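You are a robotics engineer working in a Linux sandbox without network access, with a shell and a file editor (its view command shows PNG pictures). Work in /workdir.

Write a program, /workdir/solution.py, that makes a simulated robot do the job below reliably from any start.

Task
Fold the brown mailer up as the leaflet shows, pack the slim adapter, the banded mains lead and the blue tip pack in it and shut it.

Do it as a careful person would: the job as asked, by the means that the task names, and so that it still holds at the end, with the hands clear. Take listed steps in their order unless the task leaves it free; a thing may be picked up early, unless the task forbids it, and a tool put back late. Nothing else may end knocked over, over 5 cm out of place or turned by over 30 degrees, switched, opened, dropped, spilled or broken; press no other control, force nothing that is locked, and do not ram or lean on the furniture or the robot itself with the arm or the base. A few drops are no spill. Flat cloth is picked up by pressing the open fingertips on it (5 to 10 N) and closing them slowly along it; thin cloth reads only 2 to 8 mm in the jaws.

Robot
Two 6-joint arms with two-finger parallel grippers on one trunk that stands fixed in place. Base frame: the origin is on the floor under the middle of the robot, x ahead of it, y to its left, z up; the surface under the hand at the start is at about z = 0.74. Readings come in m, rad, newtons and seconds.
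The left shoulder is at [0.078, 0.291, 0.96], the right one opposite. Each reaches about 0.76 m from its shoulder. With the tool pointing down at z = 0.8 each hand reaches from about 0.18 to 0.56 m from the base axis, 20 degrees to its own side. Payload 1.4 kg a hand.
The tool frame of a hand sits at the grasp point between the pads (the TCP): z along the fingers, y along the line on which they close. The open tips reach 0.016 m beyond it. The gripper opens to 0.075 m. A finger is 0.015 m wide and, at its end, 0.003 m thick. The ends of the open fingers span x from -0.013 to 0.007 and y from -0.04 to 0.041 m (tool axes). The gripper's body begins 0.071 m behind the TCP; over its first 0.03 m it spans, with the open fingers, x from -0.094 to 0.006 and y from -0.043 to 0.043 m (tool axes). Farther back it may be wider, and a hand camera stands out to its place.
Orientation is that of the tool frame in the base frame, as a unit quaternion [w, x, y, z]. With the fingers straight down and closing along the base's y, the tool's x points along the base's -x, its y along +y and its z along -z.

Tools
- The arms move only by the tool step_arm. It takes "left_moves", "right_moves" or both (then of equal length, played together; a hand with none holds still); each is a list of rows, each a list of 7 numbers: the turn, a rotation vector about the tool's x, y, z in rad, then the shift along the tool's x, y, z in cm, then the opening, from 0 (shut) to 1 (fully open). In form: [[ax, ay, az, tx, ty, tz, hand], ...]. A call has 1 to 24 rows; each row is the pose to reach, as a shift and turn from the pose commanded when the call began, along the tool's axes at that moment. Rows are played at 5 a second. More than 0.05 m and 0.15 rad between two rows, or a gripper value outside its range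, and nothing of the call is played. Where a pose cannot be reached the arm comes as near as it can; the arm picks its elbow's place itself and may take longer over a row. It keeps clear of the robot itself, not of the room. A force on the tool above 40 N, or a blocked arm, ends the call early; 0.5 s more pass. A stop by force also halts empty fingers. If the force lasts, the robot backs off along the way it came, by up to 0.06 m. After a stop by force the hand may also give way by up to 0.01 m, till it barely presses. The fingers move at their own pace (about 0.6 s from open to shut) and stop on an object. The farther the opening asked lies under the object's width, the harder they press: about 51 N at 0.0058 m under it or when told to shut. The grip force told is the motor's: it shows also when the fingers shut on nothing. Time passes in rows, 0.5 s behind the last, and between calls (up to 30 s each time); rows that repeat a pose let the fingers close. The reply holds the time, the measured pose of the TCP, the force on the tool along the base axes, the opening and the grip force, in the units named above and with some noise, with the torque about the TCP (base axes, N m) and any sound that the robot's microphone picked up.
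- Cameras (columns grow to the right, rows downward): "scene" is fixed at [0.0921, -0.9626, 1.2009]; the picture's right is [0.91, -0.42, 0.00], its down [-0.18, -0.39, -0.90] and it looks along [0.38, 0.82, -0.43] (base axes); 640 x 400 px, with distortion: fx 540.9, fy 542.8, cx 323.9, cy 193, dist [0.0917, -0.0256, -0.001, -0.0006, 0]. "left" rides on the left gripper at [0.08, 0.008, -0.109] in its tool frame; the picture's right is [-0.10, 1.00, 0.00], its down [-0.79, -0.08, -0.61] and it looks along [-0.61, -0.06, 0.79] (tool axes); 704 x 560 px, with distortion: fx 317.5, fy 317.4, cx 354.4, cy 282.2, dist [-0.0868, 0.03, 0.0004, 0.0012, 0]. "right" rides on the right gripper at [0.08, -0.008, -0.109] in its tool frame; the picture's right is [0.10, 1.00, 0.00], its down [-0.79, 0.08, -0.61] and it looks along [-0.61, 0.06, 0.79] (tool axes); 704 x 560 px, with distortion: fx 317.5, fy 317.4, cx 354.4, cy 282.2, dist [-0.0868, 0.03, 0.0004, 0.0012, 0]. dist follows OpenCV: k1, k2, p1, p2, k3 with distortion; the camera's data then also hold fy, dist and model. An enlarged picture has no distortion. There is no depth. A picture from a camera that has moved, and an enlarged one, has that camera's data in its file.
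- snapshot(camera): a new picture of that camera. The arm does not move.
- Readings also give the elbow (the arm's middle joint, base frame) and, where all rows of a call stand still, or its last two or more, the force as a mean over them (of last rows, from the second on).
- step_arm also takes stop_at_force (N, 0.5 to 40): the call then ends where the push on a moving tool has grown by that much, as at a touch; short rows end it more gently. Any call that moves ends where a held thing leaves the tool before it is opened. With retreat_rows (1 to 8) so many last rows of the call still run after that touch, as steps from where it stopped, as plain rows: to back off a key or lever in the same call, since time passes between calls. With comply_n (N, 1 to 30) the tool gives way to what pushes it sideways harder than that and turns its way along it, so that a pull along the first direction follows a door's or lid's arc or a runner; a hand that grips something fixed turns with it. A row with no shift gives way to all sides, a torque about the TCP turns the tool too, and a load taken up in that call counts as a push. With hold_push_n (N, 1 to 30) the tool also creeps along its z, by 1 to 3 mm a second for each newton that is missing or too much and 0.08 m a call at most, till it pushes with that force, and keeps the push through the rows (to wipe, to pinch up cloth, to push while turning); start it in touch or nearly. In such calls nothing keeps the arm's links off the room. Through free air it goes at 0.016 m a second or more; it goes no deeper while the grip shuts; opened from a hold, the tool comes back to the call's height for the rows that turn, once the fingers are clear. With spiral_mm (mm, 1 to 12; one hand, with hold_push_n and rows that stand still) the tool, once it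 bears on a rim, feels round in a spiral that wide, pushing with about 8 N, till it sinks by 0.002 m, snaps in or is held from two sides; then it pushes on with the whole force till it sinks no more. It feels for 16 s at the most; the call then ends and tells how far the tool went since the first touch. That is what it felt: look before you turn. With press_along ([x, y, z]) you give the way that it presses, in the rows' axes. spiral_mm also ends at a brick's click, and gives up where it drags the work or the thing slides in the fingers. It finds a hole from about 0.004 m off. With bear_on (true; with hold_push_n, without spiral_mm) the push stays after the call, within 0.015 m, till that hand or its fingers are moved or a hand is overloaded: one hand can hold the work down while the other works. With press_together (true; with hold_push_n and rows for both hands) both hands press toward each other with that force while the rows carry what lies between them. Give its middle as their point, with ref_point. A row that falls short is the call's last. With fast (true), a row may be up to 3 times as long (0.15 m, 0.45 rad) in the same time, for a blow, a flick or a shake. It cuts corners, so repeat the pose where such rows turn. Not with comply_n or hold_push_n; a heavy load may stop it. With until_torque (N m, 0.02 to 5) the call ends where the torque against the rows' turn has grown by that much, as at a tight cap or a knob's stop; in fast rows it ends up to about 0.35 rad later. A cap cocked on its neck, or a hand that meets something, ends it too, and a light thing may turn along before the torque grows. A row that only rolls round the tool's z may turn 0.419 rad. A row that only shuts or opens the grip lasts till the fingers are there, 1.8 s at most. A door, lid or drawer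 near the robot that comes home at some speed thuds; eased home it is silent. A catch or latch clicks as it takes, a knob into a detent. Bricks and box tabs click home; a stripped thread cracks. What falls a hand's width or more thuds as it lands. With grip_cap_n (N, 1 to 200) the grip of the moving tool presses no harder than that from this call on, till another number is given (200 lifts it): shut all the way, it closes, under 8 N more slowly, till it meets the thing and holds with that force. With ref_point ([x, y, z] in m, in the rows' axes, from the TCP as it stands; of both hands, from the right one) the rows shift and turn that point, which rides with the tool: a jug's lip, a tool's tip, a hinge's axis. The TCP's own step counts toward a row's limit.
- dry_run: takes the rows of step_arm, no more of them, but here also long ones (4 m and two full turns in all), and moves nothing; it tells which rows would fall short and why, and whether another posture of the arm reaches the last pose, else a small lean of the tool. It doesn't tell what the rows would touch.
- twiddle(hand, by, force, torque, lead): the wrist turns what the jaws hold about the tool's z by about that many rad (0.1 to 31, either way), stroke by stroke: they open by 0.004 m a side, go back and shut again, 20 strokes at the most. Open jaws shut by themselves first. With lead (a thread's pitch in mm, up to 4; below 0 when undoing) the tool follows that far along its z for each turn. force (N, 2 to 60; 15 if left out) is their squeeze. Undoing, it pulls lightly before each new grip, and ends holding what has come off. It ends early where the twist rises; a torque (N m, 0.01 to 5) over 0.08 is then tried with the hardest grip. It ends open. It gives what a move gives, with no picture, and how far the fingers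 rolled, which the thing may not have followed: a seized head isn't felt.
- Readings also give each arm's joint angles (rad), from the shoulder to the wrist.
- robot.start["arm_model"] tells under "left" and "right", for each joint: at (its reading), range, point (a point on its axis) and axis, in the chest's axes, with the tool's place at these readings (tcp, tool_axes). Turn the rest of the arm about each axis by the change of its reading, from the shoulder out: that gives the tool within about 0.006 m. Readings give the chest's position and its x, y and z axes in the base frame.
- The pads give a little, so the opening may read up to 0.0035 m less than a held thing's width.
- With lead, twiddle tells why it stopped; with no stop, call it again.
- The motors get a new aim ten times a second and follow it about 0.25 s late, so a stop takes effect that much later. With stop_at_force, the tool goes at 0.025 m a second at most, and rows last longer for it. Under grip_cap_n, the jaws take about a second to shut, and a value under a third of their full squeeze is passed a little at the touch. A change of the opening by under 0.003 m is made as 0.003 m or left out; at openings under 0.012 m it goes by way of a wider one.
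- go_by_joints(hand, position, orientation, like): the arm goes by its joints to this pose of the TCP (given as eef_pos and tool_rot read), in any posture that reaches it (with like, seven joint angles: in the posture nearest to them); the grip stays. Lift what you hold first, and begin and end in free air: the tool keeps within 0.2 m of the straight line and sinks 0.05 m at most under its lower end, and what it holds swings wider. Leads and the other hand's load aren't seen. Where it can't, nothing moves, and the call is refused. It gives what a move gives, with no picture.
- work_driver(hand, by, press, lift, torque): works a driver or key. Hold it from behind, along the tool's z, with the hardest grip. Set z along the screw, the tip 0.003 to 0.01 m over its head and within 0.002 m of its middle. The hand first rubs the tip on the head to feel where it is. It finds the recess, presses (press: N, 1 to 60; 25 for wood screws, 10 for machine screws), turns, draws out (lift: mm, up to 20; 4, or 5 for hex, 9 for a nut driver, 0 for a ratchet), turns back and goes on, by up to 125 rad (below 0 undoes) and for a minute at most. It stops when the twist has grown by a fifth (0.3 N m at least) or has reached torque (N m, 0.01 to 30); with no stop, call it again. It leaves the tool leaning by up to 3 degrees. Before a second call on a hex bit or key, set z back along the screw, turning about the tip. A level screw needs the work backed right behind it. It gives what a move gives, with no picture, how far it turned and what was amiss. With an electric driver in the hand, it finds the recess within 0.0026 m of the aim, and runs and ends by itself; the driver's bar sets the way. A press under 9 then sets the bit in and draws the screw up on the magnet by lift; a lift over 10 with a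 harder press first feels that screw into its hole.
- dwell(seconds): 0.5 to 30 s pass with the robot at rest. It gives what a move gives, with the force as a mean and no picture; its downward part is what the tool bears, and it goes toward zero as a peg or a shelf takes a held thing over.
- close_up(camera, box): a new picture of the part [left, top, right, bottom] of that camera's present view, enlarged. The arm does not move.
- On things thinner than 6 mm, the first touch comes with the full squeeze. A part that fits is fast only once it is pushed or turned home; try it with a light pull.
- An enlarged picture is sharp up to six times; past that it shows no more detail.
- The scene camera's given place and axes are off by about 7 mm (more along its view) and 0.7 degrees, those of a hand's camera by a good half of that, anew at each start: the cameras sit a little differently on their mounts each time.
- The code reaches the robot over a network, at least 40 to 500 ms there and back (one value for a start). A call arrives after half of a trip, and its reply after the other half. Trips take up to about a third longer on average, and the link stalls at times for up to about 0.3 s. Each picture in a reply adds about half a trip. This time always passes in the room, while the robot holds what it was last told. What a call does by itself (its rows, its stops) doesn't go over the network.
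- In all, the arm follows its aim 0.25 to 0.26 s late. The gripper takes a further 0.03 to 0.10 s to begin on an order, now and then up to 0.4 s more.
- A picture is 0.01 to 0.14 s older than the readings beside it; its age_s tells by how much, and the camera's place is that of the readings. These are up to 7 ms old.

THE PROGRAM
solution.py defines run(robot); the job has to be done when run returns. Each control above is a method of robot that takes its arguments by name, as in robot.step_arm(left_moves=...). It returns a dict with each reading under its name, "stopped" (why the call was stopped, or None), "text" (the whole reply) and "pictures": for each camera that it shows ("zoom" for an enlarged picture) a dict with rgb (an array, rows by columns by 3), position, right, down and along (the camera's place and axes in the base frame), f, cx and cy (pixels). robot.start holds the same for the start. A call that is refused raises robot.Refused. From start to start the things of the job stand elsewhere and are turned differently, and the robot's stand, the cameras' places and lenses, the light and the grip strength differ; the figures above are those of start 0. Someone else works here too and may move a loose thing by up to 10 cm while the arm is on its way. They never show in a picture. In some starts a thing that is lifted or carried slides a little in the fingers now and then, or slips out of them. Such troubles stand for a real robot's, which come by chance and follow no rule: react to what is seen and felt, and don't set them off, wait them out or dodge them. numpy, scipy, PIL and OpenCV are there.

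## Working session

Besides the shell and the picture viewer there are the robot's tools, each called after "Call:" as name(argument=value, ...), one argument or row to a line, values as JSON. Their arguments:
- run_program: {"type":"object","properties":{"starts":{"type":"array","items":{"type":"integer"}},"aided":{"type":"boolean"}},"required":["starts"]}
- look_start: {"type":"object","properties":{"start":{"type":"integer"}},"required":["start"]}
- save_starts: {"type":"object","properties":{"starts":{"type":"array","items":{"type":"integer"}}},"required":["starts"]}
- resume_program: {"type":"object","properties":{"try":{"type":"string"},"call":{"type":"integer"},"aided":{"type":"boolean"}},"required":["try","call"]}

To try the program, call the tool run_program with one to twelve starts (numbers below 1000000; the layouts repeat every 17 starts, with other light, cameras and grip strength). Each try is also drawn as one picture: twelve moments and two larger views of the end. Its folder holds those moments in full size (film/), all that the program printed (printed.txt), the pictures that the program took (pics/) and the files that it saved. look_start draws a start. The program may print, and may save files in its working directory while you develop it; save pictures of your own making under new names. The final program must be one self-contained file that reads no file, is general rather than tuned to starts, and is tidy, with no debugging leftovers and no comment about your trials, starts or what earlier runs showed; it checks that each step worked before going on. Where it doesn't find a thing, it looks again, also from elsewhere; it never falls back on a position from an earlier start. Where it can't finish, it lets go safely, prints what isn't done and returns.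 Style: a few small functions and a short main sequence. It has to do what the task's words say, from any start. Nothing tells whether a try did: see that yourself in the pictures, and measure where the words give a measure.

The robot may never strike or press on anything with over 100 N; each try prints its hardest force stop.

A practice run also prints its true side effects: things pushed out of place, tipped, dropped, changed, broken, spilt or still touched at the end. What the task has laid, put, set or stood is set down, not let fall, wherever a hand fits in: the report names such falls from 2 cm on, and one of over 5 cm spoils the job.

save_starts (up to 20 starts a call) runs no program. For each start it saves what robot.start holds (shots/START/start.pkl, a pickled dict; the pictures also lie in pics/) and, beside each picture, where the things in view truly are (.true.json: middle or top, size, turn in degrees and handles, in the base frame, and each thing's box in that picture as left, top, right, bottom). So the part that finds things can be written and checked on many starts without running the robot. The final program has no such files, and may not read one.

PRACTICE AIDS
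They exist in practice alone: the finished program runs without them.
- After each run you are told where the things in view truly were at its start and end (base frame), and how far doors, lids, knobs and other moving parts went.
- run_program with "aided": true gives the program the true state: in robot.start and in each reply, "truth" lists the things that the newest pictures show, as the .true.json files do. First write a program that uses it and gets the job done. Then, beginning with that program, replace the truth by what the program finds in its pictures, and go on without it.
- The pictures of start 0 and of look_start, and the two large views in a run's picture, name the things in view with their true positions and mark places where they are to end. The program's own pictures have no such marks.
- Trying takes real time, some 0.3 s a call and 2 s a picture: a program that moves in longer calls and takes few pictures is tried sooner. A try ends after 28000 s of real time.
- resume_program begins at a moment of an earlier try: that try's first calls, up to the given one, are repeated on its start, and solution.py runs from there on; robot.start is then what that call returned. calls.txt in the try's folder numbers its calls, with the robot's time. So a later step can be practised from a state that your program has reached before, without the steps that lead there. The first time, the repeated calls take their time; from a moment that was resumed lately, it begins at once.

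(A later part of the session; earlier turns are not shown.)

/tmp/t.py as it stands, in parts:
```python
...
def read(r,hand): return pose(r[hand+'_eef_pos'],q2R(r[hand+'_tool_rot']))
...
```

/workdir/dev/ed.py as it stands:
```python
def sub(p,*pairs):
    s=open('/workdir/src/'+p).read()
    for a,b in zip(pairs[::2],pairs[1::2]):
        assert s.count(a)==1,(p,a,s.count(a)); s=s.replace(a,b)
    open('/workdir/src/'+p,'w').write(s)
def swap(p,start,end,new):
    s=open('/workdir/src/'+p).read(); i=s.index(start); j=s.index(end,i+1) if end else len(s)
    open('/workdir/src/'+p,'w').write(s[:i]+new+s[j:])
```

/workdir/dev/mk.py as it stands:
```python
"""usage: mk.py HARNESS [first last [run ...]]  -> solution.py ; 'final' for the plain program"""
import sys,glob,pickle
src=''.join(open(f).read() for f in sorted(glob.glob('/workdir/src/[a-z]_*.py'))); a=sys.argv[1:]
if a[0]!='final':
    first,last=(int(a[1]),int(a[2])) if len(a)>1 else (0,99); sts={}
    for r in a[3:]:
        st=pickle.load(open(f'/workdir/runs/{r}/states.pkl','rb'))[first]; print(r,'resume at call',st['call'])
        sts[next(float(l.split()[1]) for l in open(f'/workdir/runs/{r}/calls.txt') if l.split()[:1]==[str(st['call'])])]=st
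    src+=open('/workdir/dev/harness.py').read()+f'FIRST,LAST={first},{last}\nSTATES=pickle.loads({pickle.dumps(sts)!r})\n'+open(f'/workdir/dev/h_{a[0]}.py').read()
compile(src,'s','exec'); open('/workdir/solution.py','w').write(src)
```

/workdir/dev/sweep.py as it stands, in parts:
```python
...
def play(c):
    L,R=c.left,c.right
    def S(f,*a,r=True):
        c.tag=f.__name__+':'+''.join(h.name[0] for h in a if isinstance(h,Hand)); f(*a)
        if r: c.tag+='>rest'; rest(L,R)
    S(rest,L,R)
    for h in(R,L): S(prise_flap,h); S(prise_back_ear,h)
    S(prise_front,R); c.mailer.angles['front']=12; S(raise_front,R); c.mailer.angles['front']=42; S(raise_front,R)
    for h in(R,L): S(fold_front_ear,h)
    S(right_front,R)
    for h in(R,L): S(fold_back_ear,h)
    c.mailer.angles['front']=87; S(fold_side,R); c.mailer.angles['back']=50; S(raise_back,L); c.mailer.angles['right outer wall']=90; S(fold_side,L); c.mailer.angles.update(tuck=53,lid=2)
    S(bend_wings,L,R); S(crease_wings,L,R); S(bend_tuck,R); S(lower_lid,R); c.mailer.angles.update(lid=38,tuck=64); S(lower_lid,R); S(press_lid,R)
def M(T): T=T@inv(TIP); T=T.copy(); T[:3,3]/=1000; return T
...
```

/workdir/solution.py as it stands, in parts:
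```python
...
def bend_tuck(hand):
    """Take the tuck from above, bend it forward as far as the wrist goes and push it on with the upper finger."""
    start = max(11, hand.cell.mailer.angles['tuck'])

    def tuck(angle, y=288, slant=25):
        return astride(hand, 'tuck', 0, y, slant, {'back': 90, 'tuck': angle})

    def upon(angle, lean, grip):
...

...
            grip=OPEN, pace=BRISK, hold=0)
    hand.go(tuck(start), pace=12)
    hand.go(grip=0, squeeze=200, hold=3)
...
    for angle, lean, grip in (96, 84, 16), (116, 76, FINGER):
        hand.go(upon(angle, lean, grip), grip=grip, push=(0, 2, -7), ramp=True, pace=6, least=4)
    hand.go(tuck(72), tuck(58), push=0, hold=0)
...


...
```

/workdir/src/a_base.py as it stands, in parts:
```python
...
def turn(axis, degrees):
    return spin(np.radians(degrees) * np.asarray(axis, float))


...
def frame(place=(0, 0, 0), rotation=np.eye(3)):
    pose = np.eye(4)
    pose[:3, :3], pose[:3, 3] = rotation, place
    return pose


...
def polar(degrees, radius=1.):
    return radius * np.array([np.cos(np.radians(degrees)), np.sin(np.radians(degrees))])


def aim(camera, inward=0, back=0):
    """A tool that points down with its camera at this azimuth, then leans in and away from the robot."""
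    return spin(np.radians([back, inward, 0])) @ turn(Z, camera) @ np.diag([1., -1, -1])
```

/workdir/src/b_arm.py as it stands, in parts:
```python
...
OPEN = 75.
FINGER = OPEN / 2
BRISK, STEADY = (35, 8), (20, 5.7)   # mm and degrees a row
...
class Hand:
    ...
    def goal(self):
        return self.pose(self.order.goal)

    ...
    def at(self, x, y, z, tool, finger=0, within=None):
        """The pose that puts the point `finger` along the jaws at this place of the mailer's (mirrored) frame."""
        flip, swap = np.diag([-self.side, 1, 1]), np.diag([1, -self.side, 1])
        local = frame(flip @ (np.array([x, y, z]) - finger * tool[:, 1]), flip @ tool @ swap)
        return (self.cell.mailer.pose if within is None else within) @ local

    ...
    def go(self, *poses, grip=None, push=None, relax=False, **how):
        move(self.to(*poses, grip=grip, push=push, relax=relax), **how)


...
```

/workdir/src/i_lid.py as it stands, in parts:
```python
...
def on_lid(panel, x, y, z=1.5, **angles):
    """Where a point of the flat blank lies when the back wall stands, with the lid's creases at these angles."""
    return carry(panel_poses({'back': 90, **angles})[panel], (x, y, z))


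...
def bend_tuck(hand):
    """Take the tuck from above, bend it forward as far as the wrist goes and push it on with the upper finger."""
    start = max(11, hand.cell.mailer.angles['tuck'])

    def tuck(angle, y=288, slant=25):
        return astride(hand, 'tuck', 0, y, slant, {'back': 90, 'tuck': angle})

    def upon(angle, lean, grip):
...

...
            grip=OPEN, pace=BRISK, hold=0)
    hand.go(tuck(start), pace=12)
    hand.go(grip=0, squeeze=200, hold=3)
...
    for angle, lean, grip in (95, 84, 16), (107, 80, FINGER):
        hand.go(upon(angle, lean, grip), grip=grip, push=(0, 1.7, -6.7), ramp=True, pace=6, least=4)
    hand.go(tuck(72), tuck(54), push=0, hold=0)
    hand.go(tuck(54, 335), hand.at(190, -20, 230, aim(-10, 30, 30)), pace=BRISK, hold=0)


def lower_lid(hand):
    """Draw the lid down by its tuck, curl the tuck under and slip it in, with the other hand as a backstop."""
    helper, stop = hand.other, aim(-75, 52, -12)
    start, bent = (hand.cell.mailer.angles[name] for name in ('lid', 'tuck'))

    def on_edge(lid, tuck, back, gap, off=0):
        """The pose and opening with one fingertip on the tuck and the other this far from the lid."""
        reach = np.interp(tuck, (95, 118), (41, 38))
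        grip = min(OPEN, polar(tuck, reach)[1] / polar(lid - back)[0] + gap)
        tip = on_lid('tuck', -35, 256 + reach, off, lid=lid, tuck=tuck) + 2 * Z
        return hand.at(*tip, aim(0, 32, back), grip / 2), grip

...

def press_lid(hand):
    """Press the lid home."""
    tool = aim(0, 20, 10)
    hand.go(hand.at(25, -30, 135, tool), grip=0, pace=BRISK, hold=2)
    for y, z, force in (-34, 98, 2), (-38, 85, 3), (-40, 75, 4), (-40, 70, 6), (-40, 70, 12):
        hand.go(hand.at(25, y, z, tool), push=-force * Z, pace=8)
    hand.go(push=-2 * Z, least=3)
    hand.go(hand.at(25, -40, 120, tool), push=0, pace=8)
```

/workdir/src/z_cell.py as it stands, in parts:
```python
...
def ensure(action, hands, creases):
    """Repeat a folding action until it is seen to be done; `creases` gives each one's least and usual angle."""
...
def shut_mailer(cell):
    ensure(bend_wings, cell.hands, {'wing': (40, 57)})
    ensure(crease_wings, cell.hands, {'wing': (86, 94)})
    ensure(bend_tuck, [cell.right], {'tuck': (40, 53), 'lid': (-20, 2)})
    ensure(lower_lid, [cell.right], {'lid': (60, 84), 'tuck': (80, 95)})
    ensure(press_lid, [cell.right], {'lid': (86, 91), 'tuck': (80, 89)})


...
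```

```bash
cd /workdir; cp src/i_lid.py dev/i_lid_v110.py; python3 - <<'E'
exec(open('dev/ed.py').read())
swap('i_lid.py','def lower_lid','def press_lid','''def on_edge(hand, lid, tuck, gap, off=0):
    """The pose and opening with one fingertip on the tuck and the other this far from the lid."""
    reach, rise, inward, back = (np.interp(lid, (10, 30, 50, 72), each) for each in (
        (42, 42, 40, 38), (5, 3, 2, 2), (46, 38, 30, 30), (-4, -8, 2, 22)))
    grip = min(OPEN, polar(tuck, reach)[1] / polar(lid - back)[0] + gap)
    tip = on_lid('tuck', 0, 256 + reach, off, lid=lid, tuck=tuck) + rise * Z
    return hand.at(*tip, aim(0, inward, back), grip / 2), grip


def bear(hand, pose, grip, ahead, down):
    """Press on to a pose, the jaws moving in step."""
    hand.go(pose, grip=grip, push=(0, ahead, -down), ramp=True, pace=8)


def crease_tuck(hand):
    """Curl the tuck under, pinch it flat and so swing the lid half down; both spring back part way."""
    start, bent = (hand.cell.mailer.angles[name] for name in ('lid', 'tuck'))

    def pinch(lid, grip=12):
        return hand.at(*on_lid('lid', 0, 223, 0, lid=lid), turn(X, lid) @ aim(0, 46, 0), 3 - grip / 2)

    above, opening = on_edge(hand, start, bent, 15, -22)
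    hand.go(hand.at(150, 20, 260, aim(0, 30, 20)), frame((20, -10, 20)) @ above, above,
            grip=opening, squeeze=200, pace=BRISK, hold=0)
    hand.go(on_edge(hand, start, bent, 15, -5)[0], pace=10)
    for lid, tuck, ahead, down in (7, 72, 0, 1.2), (9, 92, .7, 2.5), (6, 114, 1.2, 3.5), (3, 135, 1.5, 4):
        bear(hand, *on_edge(hand, start + lid, max(tuck, bent), 13), ahead, down)
    hand.go(pinch(start), grip=0, push=-3 * Z, squeeze=25, least=3, hold=4)
    hand.go(*map(pinch, np.linspace(start, 57, 4)[1:]), push=(0, 0, -4, 60), pace=(12, 5))
    hand.go(pinch(30), push=0, pace=(12, 5), hold=0)
    hand.go(pinch(30, OPEN), grip=OPEN, squeeze=200, ramp=True, least=6)
    hand.go(hand.goal() @ frame(-80 * Z), hand.at(190, -30, 220, aim(-20, 30, 25)), pace=BRISK, hold=0)


def lower_lid(hand):
    """Take the lid by its edge, squeeze the tuck under and slip it in behind the front wall."""
    start = hand.cell.mailer.angles['lid']

    def on_top(lid):
        return hand.at(*on_lid('lid', 0, 203, 0, lid=lid), aim(0, 30, 0), -FINGER)

    edge, opening = on_edge(hand, start, 112, 5)
    hand.go(hand.at(170, -30, 220, aim(-20, 30, 15)), edge @ frame(-90 * Z), edge @ frame(-45 * Z),
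            grip=opening, squeeze=200, pace=BRISK, hold=0)
    hand.go(edge @ frame(-15 * Z), pace=10)
    for lid, tuck, ahead, down in (0, 112, 0, 1.5), (40, 118, 0, 2.2), (50, 120, 0, 2.7), (60, 120, .3, 3.3), (72, 116, .5, 4):
        bear(hand, *on_edge(hand, max(lid, start), tuck, 3), ahead, down)
    for lid in 76, 86:
        bear(hand, on_top(lid), OPEN, -1, 5.5)
    hand.go(on_top(76), push=0, pace=6, hold=0)
    hand.go(frame(90 * Z) @ hand.goal(), hold=0)


''')
sub('i_lid.py',"(95, 84, 16), (107, 80, FINGER):\n        hand.go(upon(angle, lean, grip), grip=grip, push=(0, 1.7, -6.7)","(96, 84, 16), (116, 76, FINGER):\n        hand.go(upon(angle, lean, grip), grip=grip, push=(0, 2, -7)","hand.go(tuck(72), tuck(54), push=0, hold=0)\n    hand.go(tuck(54, 335)","hand.go(tuck(72), tuck(58), push=0, hold=0)\n    hand.go(tuck(58, 335)")
sub('z_cell.py',"{'tuck': (40, 53), 'lid': (-20, 2)})\n","{'tuck': (48, 59), 'lid': (-20, 2)})\n    ensure(crease_tuck, [cell.right], {'tuck': (80, 93), 'lid': (-20, 27)})\n")
E
sed -i "s/S(bend_tuck,R); S(lower_lid,R); c.mailer.angles.update(lid=38,tuck=64); S(lower_lid,R)/c.mailer.angles['tuck']=0; S(bend_tuck,R); c.mailer.angles['tuck']=59; S(crease_tuck,R); c.mailer.angles.update(lid=27,tuck=94); S(lower_lid,R); c.mailer.angles['lid']=55; S(lower_lid,R); c.mailer.angles['lid']=15; S(lower_lid,R)/" dev/sweep.py; cd dev; python3 sweep.py "[(385,0),(365,80),(395,-8),(375,88)]" | grep -E "==|tuck|lid|TROUBLE"; cd ..;  python3 dev/mk.py truth 20 99 095_start4 106_start14 106_start10 106_start11 106_start16 >/dev/null
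```

```text
== 385 0 calls 348 rows 1875
   bend_tuck:r  m0.17r4
== 365 80 calls 348 rows 1871
== 395 -8 calls 348 rows 1880
   bend_tuck:r  m0.16r4
== 375 88 calls 348 rows 1875
```

```bash
cd /workdir; wc -l src/*.py; cat src/i_lid.py
```

```text
   82 src/a_base.py
  260 src/b_arm.py
   61 src/c_card.py
  244 src/d_vision.py
  129 src/e_things.py
   80 src/e_track.py
  119 src/f_setup.py
  189 src/g_pack.py
  281 src/h_fold.py
  123 src/i_lid.py
  118 src/z_cell.py
 1686 total

# ---------------------------------------------------------------- the lid

def on_lid(panel, x, y, z=1.5, **angles):
    """Where a point of the flat blank lies when the back wall stands, with the lid's creases at these angles."""
    return carry(panel_poses({'back': 90, **angles})[panel], (x, y, z))


def bend_wings(*hands):
    """Take both wings and bend them in as far as the hands can."""
    def wing(hand, angle, x=125):
        return astride(hand, 'right wing', x, 200 + .55 * (x - 125), 60, {'back': 90, 'right wing': angle})

    move(*(h.to(h.at(210, 0, 185, aim(0, 50, 10)), wing(h, 5, 185), grip=52) for h in hands), pace=BRISK, hold=0)
    move(*(h.to(wing(h, 5)) for h in hands), pace=12)
    move(*(h.to(grip=0) for h in hands), squeeze=200, hold=3)
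    move(*(h.to(*(wing(h, angle) for angle in (20, 35, 50, 65)), push=(0, 0, -2, 0, 0, -160)) for h in hands), hold=0)
    for hand in hands:
        hand.go(*(wing(hand, angle) for angle in (80, 96, 112)))
        hand.go(*(wing(hand, angle) for angle in (96, 80, 62)), push=0, pace=(20, 8), hold=0)
    move(*(h.to(grip=30) for h in hands), hold=2)
    move(*(h.to(wing(h, 62, 175), h.at(165, 15, 170, aim(-45, 55, 20))) for h in hands), pace=BRISK, hold=0)


def crease_wings(*hands):
    """Push both wings over onto the lid and pinch them there; they spring back square."""
    def jaws(x, ahead, grip, push=None, **how):
        move(*(h.to(h.at(x, 62.5 - ahead, 142.5, aim(0, 55, 0), grip / 2), grip=grip, push=push) for h in hands),
             ramp=True, **how)

    jaws(160, 33, 60, pace=BRISK, hold=0)
    jaws(122, 33, 55, pace=12)
    for x, ahead, grip, force in (100, 37, 52, 2), (85, 36, 44, 3.5), (66, 30, 35, 3), (64, 12, 16, 1):
        jaws(x, ahead, grip, -force * X, pace=8, least=3)
    move(*(h.to(h.at(64, 61, 142.5, aim(0, 55, 0)), grip=0, push=0) for h in hands), squeeze=25, hold=4)
    jaws(66, 36, 44, squeeze=200, least=3, hold=0)
    jaws(125, 40, 55, pace=15, hold=0)
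    move(*(h.to(h.at(190, 0, 170, aim(-30, 40, 15))) for h in hands), pace=BRISK, hold=0)


def bend_tuck(hand):
    """Take the tuck from above, bend it forward as far as the wrist goes and push it on with the upper finger."""
    start = max(11, hand.cell.mailer.angles['tuck'])

    def tuck(angle, y=288, slant=25):
        return astride(hand, 'tuck', 0, y, slant, {'back': 90, 'tuck': angle})

    def upon(angle, lean, grip):
        return hand.at(*on_lid('tuck', 0, 294, 0, lid=2, tuck=angle), turn(X, lean) @ aim(0, 25, 0), -grip / 2)

    hand.go(hand.at(170, -40, 220, aim(-45, 15, 22)), hand.at(50, 10, 280, aim(0, 28, 22)), tuck(start, 330, 33),
            grip=OPEN, pace=BRISK, hold=0)
    hand.go(tuck(start), pace=12)
    hand.go(grip=0, squeeze=200, hold=3)
    hand.go(*map(tuck, np.linspace(start, 86, 5)[1:]), push=(0, 0, -4, 120), pace=(20, 4.6))
    for angle, lean, grip in (96, 84, 16), (116, 76, FINGER):
        hand.go(upon(angle, lean, grip), grip=grip, push=(0, 2, -7), ramp=True, pace=6, least=4)
    hand.go(tuck(72), tuck(58), push=0, hold=0)
    hand.go(tuck(58, 335), hand.at(190, -20, 230, aim(-10, 30, 30)), pace=BRISK, hold=0)


def on_edge(hand, lid, tuck, gap, off=0):
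    """The pose and opening with one fingertip on the tuck and the other this far from the lid."""
    reach, rise, inward, back = (np.interp(lid, (10, 30, 50, 72), each) for each in (
        (42, 42, 40, 38), (5, 3, 2, 2), (46, 38, 30, 30), (-4, -8, 2, 22)))
    grip = min(OPEN, polar(tuck, reach)[1] / polar(lid - back)[0] + gap)
    tip = on_lid('tuck', 0, 256 + reach, off, lid=lid, tuck=tuck) + rise * Z
    return hand.at(*tip, aim(0, inward, back), grip / 2), grip


def bear(hand, pose, grip, ahead, down):
    """Press on to a pose, the jaws moving in step."""
    hand.go(pose, grip=grip, push=(0, ahead, -down), ramp=True, pace=8)


def crease_tuck(hand):
    """Curl the tuck under, pinch it flat and so swing the lid half down; both spring back part way."""
    start, bent = (hand.cell.mailer.angles[name] for name in ('lid', 'tuck'))

    def pinch(lid, grip=12):
        return hand.at(*on_lid('lid', 0, 223, 0, lid=lid), turn(X, lid) @ aim(0, 46, 0), 3 - grip / 2)

    above, opening = on_edge(hand, start, bent, 15, -22)
    hand.go(hand.at(150, 20, 260, aim(0, 30, 20)), frame((20, -10, 20)) @ above, above,
            grip=opening, squeeze=200, pace=BRISK, hold=0)
    hand.go(on_edge(hand, start, bent, 15, -5)[0], pace=10)
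    for lid, tuck, ahead, down in (7, 72, 0, 1.2), (9, 92, .7, 2.5), (6, 114, 1.2, 3.5), (3, 135, 1.5, 4):
        bear(hand, *on_edge(hand, start + lid, max(tuck, bent), 13), ahead, down)
    hand.go(pinch(start), grip=0, push=-3 * Z, squeeze=25, least=3, hold=4)
    hand.go(*map(pinch, np.linspace(start, 57, 4)[1:]), push=(0, 0, -4, 60), pace=(12, 5))
    hand.go(pinch(30), push=0, pace=(12, 5), hold=0)
    hand.go(pinch(30, OPEN), grip=OPEN, squeeze=200, ramp=True, least=6)
    hand.go(hand.goal() @ frame(-80 * Z), hand.at(190, -30, 220, aim(-20, 30, 25)), pace=BRISK, hold=0)


def lower_lid(hand):
    """Take the lid by its edge, squeeze the tuck under and slip it in behind the front wall."""
    start = hand.cell.mailer.angles['lid']

    def on_top(lid):
        return hand.at(*on_lid('lid', 0, 203, 0, lid=lid), aim(0, 30, 0), -FINGER)

    edge, opening = on_edge(hand, start, 112, 5)
    hand.go(hand.at(170, -30, 220, aim(-20, 30, 15)), edge @ frame(-90 * Z), edge @ frame(-45 * Z),
            grip=opening, squeeze=200, pace=BRISK, hold=0)
    hand.go(edge @ frame(-15 * Z), pace=10)
    for lid, tuck, ahead, down in (0, 112, 0, 1.5), (40, 118, 0, 2.2), (50, 120, 0, 2.7), (60, 120, .3, 3.3), (72, 116, .5, 4):
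        bear(hand, *on_edge(hand, max(lid, start), tuck, 3), ahead, down)
    for lid in 76, 86:
        bear(hand, on_top(lid), OPEN, -1, 5.5)
    hand.go(on_top(76), push=0, pace=6, hold=0)
    hand.go(frame(90 * Z) @ hand.goal(), hold=0)


def press_lid(hand):
    """Press the lid home."""
    tool = aim(0, 20, 10)
    hand.go(hand.at(25, -30, 135, tool), grip=0, pace=BRISK, hold=2)
    for y, z, force in (-34, 98, 2), (-38, 85, 3), (-40, 75, 4), (-40, 70, 6), (-40, 70, 12):
        hand.go(hand.at(25, y, z, tool), push=-force * Z, pace=8)
    hand.go(push=-2 * Z, least=3)
    hand.go(hand.at(25, -40, 120, tool), push=0, pace=8)
```

```bash
cd /workdir; cat src/a_base.py src/b_arm.py
```

```text
"""Fold a roll-end mailer from its flat blank, pack three things in it and shut it.

Lengths are in mm and forces in N; angles are in degrees, but joint angles in rad.
The mailer's frame lies on the table under the middle of its floor: x to the right, y toward
the lid, z up. Every step is written for the right hand; the left one plays its mirror image.
"""
from collections import namedtuple
from contextlib import suppress
from itertools import product

import cv2
import numpy as np
from numpy.linalg import inv, norm
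from scipy import ndimage
from scipy.optimize import least_squares
from scipy.spatial.transform import Rotation

TABLE = 740.
X, Y, Z = np.eye(3)


class Trouble(Exception):
    """A step did not work out."""


# ---------------------------------------------------------------- frames

def spin(vector):
    """The rotation matrix of a rotation vector in rad."""
    return cv2.Rodrigues(np.asarray(vector, float))[0]


def turn(axis, degrees):
    return spin(np.radians(degrees) * np.asarray(axis, float))


def unspin(rotation):
    return Rotation.from_matrix(rotation).as_rotvec()


def frame(place=(0, 0, 0), rotation=np.eye(3)):
    pose = np.eye(4)
    pose[:3, :3], pose[:3, 3] = rotation, place
    return pose


def nudge(six):
    """The frame of a shift and a rotation vector."""
    return frame(six[:3], spin(six[3:6]))


def on_table(x, y, yaw):
    return frame((x, y, TABLE), turn(Z, yaw))


def heading(pose):
    return np.degrees(np.arctan2(pose[1, 0], pose[0, 0]))


def carry(pose, points):
    return np.asarray(points, float) @ pose[:3, :3].T + pose[:3, 3]


def between(a, b, share):
    rotation = a[:3, :3] @ spin(share * unspin(a[:3, :3].T @ b[:3, :3]))
    return frame(a[:3, 3] + share * (b[:3, 3] - a[:3, 3]), rotation)


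def strides(a, b, shift, degrees):
    """How many steps of at most this size lead from one pose to the other."""
    step = inv(a) @ b
    return int(np.ceil(max(norm(step[:3, 3]) / shift, np.degrees(norm(unspin(step[:3, :3]))) / degrees)))


def polar(degrees, radius=1.):
    return radius * np.array([np.cos(np.radians(degrees)), np.sin(np.radians(degrees))])


def aim(camera, inward=0, back=0):
    """A tool that points down with its camera at this azimuth, then leans in and away from the robot."""
    return spin(np.radians([back, inward, 0])) @ turn(Z, camera) @ np.diag([1., -1, -1])


# ---------------------------------------------------------------- arms

LOW = np.array([-2.58, -1.535, .035, -1.535, .035, -2.059])
HIGH = np.array([3.01, 2.059, 3.054, 1.535, 3.106, 2.059])
STIFFNESS = np.array([80, 80, 80, 10, 10, 10]) * 1000.       # N mm per rad
FRICTION = np.array([.0073, .0078, .008, .02, .02, .015])    # rad by which an unloaded joint trails
LOAD_FRICTION = np.array([0, 2.3, 2.3, 6, 0, 0]) * 1e-6      # rad more per N mm
SAG = np.array([0, -.0025, -.0045, 0, 0, 0])
BACKLASH = np.array([.0022, 0, 0, 0, .0023, 0])              # rad by which a link trails its motor
FLEX = .11 / STIFFNESS                                       # rad per N mm that the readings don't show
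MASSES = ((1, (0, 0, 132), 1.2), (2, (130, 0, 60), 1.), (3, (40, 0, -50), .4), (6, (-30, 0, -124), .9))
TIP = frame((0, 0, 14))      # the fingertips, from the TCP; all poses below are theirs
WRIST = np.array([-44, 0, -180.3])
BULK = [(x, y * sign, z) for sign in (1, -1) for x, y, z in      # corners of the jaws and of the camera
        ((7, 68, -64), (7, 68, -100), (-94, 68, -64), (-94, 68, -100), (100, 14, -120), (100, 14, -148))]
PEDESTAL = np.array([166, 425, 862])     # its upper front corner
DOWN = np.diag([-1., 1, -1])
OPEN = 75.
FINGER = OPEN / 2
BRISK, STEADY = (35, 8), (20, 5.7)   # mm and degrees a row


def links(side, q):
    """The frames of the six joints and of the fingertips."""
    square = np.pi / 2
    steps = [((60, 300 * side, 960), -side * q[0] * Z), ((20, 0, 0), q[1] * Y), ((0, 0, 264), (q[2] - square) * Y),
             ((245, 0, 60), (q[3] - square) * Y), ((0, 0, -74), side * (q[4] - square) * X),
             ((0, 0, 0), side * q[5] * Z), (WRIST, np.pi * Y)]
    chain = [np.eye(4)]
    for place, vector in steps:
        chain.append(chain[-1] @ frame(place, spin(vector)))
    return chain[1:]


def joints_for(side, pose):
    """The joint angles of a fingertip pose, or None if it is too far away."""
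    wrist = carry(pose, WRIST) - (60, 300 * side, 960)
    swing = np.arctan2(wrist[1], wrist[0])
    wrist, tool = spin(-swing * Z) @ wrist, spin(-swing * Z) @ pose[:3, :3]
    roll, pitch = np.arcsin(np.clip(tool[1, 2], -1, 1)), np.arctan2(-tool[0, 2], -tool[2, 2])
    out, up = wrist[0] - 20 + 74 * np.sin(pitch), wrist[2] + 74 * np.cos(pitch)
    upper, fore = 264, np.hypot(245, 60)
    cosine = (out ** 2 + up ** 2 - upper ** 2 - fore ** 2) / (2 * upper * fore)
    if abs(cosine) > 1:
        return None
    bend = np.arccos(cosine)
    shoulder = np.arctan2(out, up) - np.arctan2(fore * np.sin(bend), upper + fore * cosine)
    elbow = bend + np.arctan2(60, 245)
    rest = (spin(pitch * Y) @ spin(roll * X)).T @ tool @ DOWN
    return np.array([-side * swing, shoulder, elbow, pitch + np.pi - shoulder - elbow,
                     np.pi / 2 + side * roll, side * np.arctan2(rest[1, 0], rest[0, 0])])


def jacobian(side, q):
    chain = links(side, q)
    axes = (-side * Z, Y, Y, Y, side * X, side * Z)
    axes = [link[:3, :3] @ axis for link, axis in zip(chain, axes)]
    return np.array([[*np.cross(axis, chain[6][:3, 3] - link[:3, 3]), *axis] for axis, link in zip(axes, chain)]).T


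def gravity_load(side, q):
    chain, load = links(side, q), np.zeros(6)
    for link, middle, mass in MASSES:
        for j in range(1, min(link, 3) + 1):
            load[j] += np.cross(carry(chain[link], middle) - chain[j][:3, 3], 9.81 * mass * Z) @ chain[j][:3, 1]
    return load


def pedestal_gap(pose):
    return (np.abs(carry(pose, BULK)) - PEDESTAL).max(1).min()


Leg = namedtuple('Leg', 'hand poses grip push relax')
Order = namedtuple('Order', 'told goal travel push')


class Hand:
    """One arm: where it truly is, where it is meant to be, and what it is told so that it gets there."""

    def __init__(self, cell, name):
        self.cell, self.name = cell, name
        self.side = 1 if name == 'left' else -1
        self.errors = np.zeros(18)       # of the shoulder's place, the joints' zeros and the camera's mount
        shot = cell.reply['pictures'][name]
        axes = Rotation.from_matrix(np.array([shot['right'], shot['down'], shot['along']]).T).as_matrix()
        self.given_mount = inv(self.reading()) @ frame(1000 * np.array(shot['position']), axes)
        self.opening = OPEN
        self.order, self.adrift = None, True
        self.take_stock()

    @property
    def other(self):
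        return self.cell.right if self is self.cell.left else self.cell.left

    @property
    def width(self):
        return 1000 * self.cell.reply[self.name + '_gripper_width']

    def reading(self):
        w, x, y, z = self.cell.reply[self.name + '_tool_rot']
        place = 1000 * np.array(self.cell.reply[self.name + '_eef_pos'])
        return frame(place, Rotation.from_quat([x, y, z, w]).as_matrix()) @ TIP

    def joints(self):
        """The links' angles, but for the errors of their zeros."""
        q = joints_for(self.side, self.reading())
        return q - FLEX * gravity_load(self.side, q) - BACKLASH * self.order.travel

    def take_stock(self):
        """Go on from where the arm stands; what it was last told is then known only roughly."""
        self.order, self.adrift = Order(self.reading(), None, np.zeros(6), np.zeros(6)), True
        self.order = self.order._replace(goal=self.joints())

    def anchor(self):
        """In free air: give the present order as an absolute pose, so that relative rows start from a known one."""
        if self.adrift:
            tcp = self.order.told @ inv(TIP)
            self.cell.call('go_by_joints', hand=self.name, position=(tcp[:3, 3] / 1000).tolist(),
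                           orientation=np.roll(Rotation.from_matrix(tcp[:3, :3]).as_quat(), 1).tolist(),
                           like=self.cell.reply[self.name + '_joint angles'])
            self.adrift = False

    def stand(self, errors):
        shoulder = frame((60, 300 * self.side, 960))
        return shoulder @ nudge(errors) @ inv(shoulder)

    def pose(self, q=None, errors=None):
        """The true fingertip pose at these joint angles."""
        q, errors = self.joints() if q is None else q, self.errors if errors is None else errors
        return self.stand(errors) @ links(self.side, q + errors[6:12])[6]

    def mount(self, errors=None):
        """The camera's true pose in the fingertips' frame."""
        return self.given_mount @ nudge((self.errors if errors is None else errors)[12:])

    def goal(self):
        return self.pose(self.order.goal)

    def miss(self):
        return norm((self.pose() - self.goal())[:3, 3])

    def slack(self, pose):
        """How far the joints stay from their limits at this pose, and the hand from the robot's pedestal."""
        q = joints_for(self.side, inv(self.stand(self.errors)) @ pose)
        if q is None:
            return -np.inf
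        q = q - self.errors[6:12]
        return min((q - LOW).min(), (HIGH - q).min(), q[2] - .3, pedestal_gap(links(self.side, q)[6]) / 150)

    def solve(self, pose):
        """The joint angles for a true pose; at a joint's limit the tool's lean gives way."""
        pose, zero = inv(self.stand(self.errors)) @ pose, self.errors[6:12]
        q = joints_for(self.side, pose)
        if q is None:
            raise Trouble(f'a place is out of the {self.name} hand\'s reach')
        low, high, weight = LOW + zero + .06, HIGH + zero - .06, np.array([1, 1, 1, 30, 30, 30])
        for _ in range(6 if (q < low).any() or (q > high).any() else 0):
            q = np.clip(q, low, high)
            free, now = (q > low) & (q < high), links(self.side, q)[6]
            miss = np.r_[(pose - now)[:3, 3], unspin(pose[:3, :3] @ now[:3, :3].T)]
            rates = jacobian(self.side, q)[:, free]
            q[free] += np.linalg.lstsq(rates * weight[:, None], weight * miss, rcond=None)[0]
        return q - zero

    def lead(self, q, travel, push):
        """The order that makes the soft joints come to rest at q, pushing with this force and torque.

        Where that order would lie in the pedestal, the hand pushes less and leans away from it.
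        """
        flip, axes = np.array([-self.side, 1, 1]), self.cell.mailer.pose[:3, :3]
        full = jacobian(self.side, q).T @ np.r_[axes @ (flip * push[:3]), axes @ (-self.side * flip * push[3:])]
        weight = gravity_load(self.side, q)
        for give in np.linspace(0, 1, 41):
            torque = (1 - give) * full
            trail = FRICTION + BACKLASH + LOAD_FRICTION * np.abs(weight + torque)
            told = q + SAG + FLEX * weight + trail * travel + torque / STIFFNESS
            told = links(self.side, np.clip(told, LOW, HIGH))[6]
            told[:3, :3] = turn(Y, 12 * give) @ told[:3, :3]
            if pedestal_gap(told) > 1 + 3 * self.cell.attempt:
                break
        return Order(told, q, travel, push)

    def at(self, x, y, z, tool, finger=0, within=None):
        """The pose that puts the point `finger` along the jaws at this place of the mailer's (mirrored) frame."""
        flip, swap = np.diag([-self.side, 1, 1]), np.diag([1, -self.side, 1])
        local = frame(flip @ (np.array([x, y, z]) - finger * tool[:, 1]), flip @ tool @ swap)
        return (self.cell.mailer.pose if within is None else within) @ local

    def where(self, finger=0):
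        return carry(inv(self.cell.mailer.pose) @ self.pose(), (0, -self.side * finger, 0)) * (-self.side, 1, 1)

    def to(self, *poses, grip=None, push=None, relax=False):
        """This hand's part in a move: poses to pass, the jaws' opening, and the force (and torque) to end with."""
        push = self.order.push if push is None else np.r_[push, np.zeros(5)][:6]
        return Leg(self, poses or (self.goal(),), self.opening if grip is None else grip, push, relax)

    def go(self, *poses, grip=None, push=None, relax=False, **how):
        move(self.to(*poses, grip=grip, push=push, relax=relax), **how)


def stations(legs, pace, least):
    """The hands' poses row by row, in step with each other."""
    rows, last = [], [leg.hand.goal() for leg in legs]
    for i in range(max(len(leg.poses) for leg in legs)):
        ahead = [leg.poses[min(i, len(leg.poses) - 1)] for leg in legs]
        count = max(least, *(strides(a, b, *pace) for a, b in zip(last, ahead)))
        rows += [[between(a, b, (k + 1) / count) for a, b in zip(last, ahead)] for k in range(count)]
        last = ahead
    return rows


def orders(legs, rows):
    """What the hands are told row by row, with more rows where an order would jump."""
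    told, last = [], [leg.hand.order for leg in legs]
    for i, poses in enumerate(rows):
        share, ahead = (i + 1) / len(rows), []
        for leg, pose, before in zip(legs, poses, last):
            hand, q = leg.hand, leg.hand.solve(pose)
            travel = np.clip(before.travel + (q - before.goal) / .003, -1, 1)
            ahead.append(hand.lead(q, hand.order.travel * (1 - share) if leg.relax else travel,
                                   hand.order.push + share * (leg.push - hand.order.push)))
        count = max(1, *(strides(a.told, b.told, 46, 8.3) for a, b in zip(last, ahead)))
        told += [[b._replace(told=between(a.told, b.told, (k + 1) / count)) for a, b in zip(last, ahead)]
                 for k in range(count)]
        last = ahead
    return told


def row_of(hand, told, opening):
    step = TIP @ inv(hand.order.told) @ told @ inv(TIP)
    return [*unspin(step[:3, :3]).tolist(), *(step[:3, 3] / 10).tolist(), float(opening / OPEN)]


def move(*legs, pace=STEADY, hold=1, least=1, ramp=False, squeeze=None):
    """Play the legs together. `hold` rows wait at the end; with `ramp` the jaws move in step with the way."""
    cell = legs[0].hand.cell
    pace = (pace, STEADY[1]) if np.isscalar(pace) else pace
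    told = orders(legs, stations(legs, pace, least))
    shares = [(i + 1) / len(told) if ramp else 1 for i in range(len(told))] + [1] * hold
    openings = [[leg.hand.opening + share * (leg.grip - leg.hand.opening) for leg in legs] for share in shares]
    told += told[-1:] * hold
    for first in range(0, len(told), 24):
        part = list(zip(told, openings))[first:first + 24]
        rows = {leg.hand.name + '_moves': [row_of(leg.hand, row[i].told, jaws[i]) for row, jaws in part]
                for i, leg in enumerate(legs)}
        reply = cell.call('step_arm', **rows, **({'grip_cap_n': squeeze} if squeeze else {}))
        for leg, order, opening in zip(legs, *part[-1]):
            leg.hand.order, leg.hand.opening = order, opening
        if reply['stopped']:
            idle = [hand.to() for hand in cell.hands if hand.order.push.any() and hand.name + '_moves' not in rows]
            for hand in cell.hands:
                hand.take_stock()
            if 'held thing' not in reply['stopped']:
                raise Trouble(reply['stopped'])
            return move(*(leg._replace(poses=leg.poses[-1:]) for leg in legs), *idle, pace=pace, hold=hold)
        if 'hand out of reach' in reply['text']:
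            for leg in legs:
                leg.hand.take_stock()
            raise Trouble('an arm fell short')
```

Call:
resume_program(
  try="095_start4",
  call=465,
  aided=true,
)

```text
start 4: the program ran to its end; ended at 851 s after 92 calls; force stops 0; side effects: none; picture: runs/111_start4/film.png
truly, at the start (base frame, m): brown mailer middle [0.407, -0.023, 0.741], turned -67.0 degrees; slim adapter middle [0.328, 0.297, 0.753], turned 65.0 degrees; brown mailer inside top [0.411, -0.021, 0.743], turned -67.0 degrees; banded mains lead middle [0.544, 0.308, 0.749], turned -49.0 degrees; blue tip pack middle [0.474, -0.341, 0.749], turned -38.0 degrees; brown mailer left inner wall middle [0.325, 0.173, 0.741], turned to 0.0 degrees (shut 90.0, open 0.0); brown mailer front wall middle [0.317, -0.06, 0.741], turned to 0.0 degrees (shut 90.0, open 0.0); brown mailer left wall top middle [0.339, 0.139, 0.741], turned to 0.0 degrees (shut 90.0, open 0.0); brown mailer left outer wall middle [0.354, 0.104, 0.741], turned to 0.0 degrees (shut 90.0, open 0.0); brown mailer right front ear middle [0.367, -0.179, 0.741], turned to -0.0 degrees (shut 90.0, open 0.0); brown mailer left back ear middle [0.446, 0.134, 0.741], turned to 0.0 degrees (shut 90.0, open 0.0); brown mailer right outer wall middle [0.46, -0.149, 0.741], turned to 0.0 degrees (shut 90.0, open 0.0); brown mailer left front ear middle [0.268, 0.059, 0.741], turned to -0.0 degrees (shut 90.0, open 0.0); brown mailer right wall top middle [0.474, -0.184, 0.741], turned to 0.0 degrees (shut 90.0, open 0.0); brown mailer left lid wing middle [0.542, 0.161, 0.741], turned to 0.0 degrees (shut 90.0, open 0.0); brown mailer right inner wall middle [0.489, -0.218, 0.741],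 turned to 0.0 degrees (shut 90.0, open 0.0)
truly, at the end (base frame, m): brown mailer middle [0.345, 0.005, 0.741], turned -96.0 degrees; slim adapter middle [0.358, 0.054, 0.756], turned -9.0 degrees; blue tip pack middle [0.324, -0.044, 0.752], turned -6.0 degrees; brown mailer right wall top middle [0.334, -0.095, 0.81], turned to 81.9 degrees (shut 90.0, open 0.0); brown mailer right lid wing middle [0.33, -0.085, 0.811], turned to 92.9 degrees (shut 90.0, open 0.0); brown mailer left wall top middle [0.356, 0.104, 0.81], turned to 82.8 degrees (shut 90.0, open 0.0); brown mailer left lid wing middle [0.35, 0.095, 0.811], turned to 93.3 degrees (shut 90.0, open 0.0); brown mailer right outer wall middle [0.334, -0.098, 0.776], turned to 89.7 degrees (shut 90.0, open 0.0); brown mailer right inner wall middle [0.334, -0.091, 0.777], turned to 97.4 degrees (shut 90.0, open 0.0); brown mailer right front ear middle [0.299, -0.091, 0.775], turned to 89.6 degrees (shut 90.0, open 0.0); brown mailer left front ear middle [0.321, 0.108, 0.775], turned to 89.6 degrees (shut 90.0, open 0.0); brown mailer left outer wall middle [0.357, 0.107, 0.776], turned to 89.6 degrees (shut 90.0, open 0.0); brown mailer left inner wall middle [0.356, 0.1, 0.777], turned to 96.5 degrees (shut 90.0, open 0.0); brown mailer lid middle [0.35, 0.004, 0.834], turned to 65.9 degrees (shut 90.0, open 0.0); brown mailer tuck flap middle [0.289, 0.011, 0.828], turned to 104.0 degrees (shut 90.0, open 0.0); brown mailer back wall middle [0.408, -0.003, 0.776], turned to 91.1 degrees (shut 90.0, open 0.0)
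truly, parts that move: brown mailer left inner wall turns from 90 (shut) to 0 (open) degrees: 0 at the start, 0 to 97.7 on the way, 96.5 at the end; brown mailer front wall turns from 90 (shut) to 0 (open) degrees: 0 at the start, 0 to 89.5 on the way, 89.3 at the end; brown mailer left wall top turns from 90 (shut) to 0 (open) degrees: 0 at the start, 0 to 82.8 on the way, 82.8 at the end; brown mailer left outer wall turns from 90 (shut) to 0 (open) degrees: 0 at the start, 0 to 89.7 on the way, 89.6 at the end; brown mailer right front ear turns from 90 (shut) to 0 (open) degrees: -0 at the start, -0 to 89.6 on the way, 89.6 at the end; brown mailer left back ear turns from 90 (shut) to 0 (open) degrees: 0 at the start, 0 to 0 on the way, 0 at the end; brown mailer right outer wall turns from 90 (shut) to 0 (open) degrees: 0 at the start, 0 to 89.7 on the way, 89.7 at the end; brown mailer left front ear turns from 90 (shut) to 0 (open) degrees: -0 at the start, -0 to 89.6 on the way, 89.6 at the end
20 t56 | 21 l30 t100 | 22 l50 moved 0,-8,-1 | 22#1 l54 | 22#2 l56 moved 0,-8,-2 | 22#3 l66 t101 moved -1,-8,-3 | 23 l94 t85 !l66 !t104
The mailer is folded, packed and shut.
t 851 calls 557 real 176
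```

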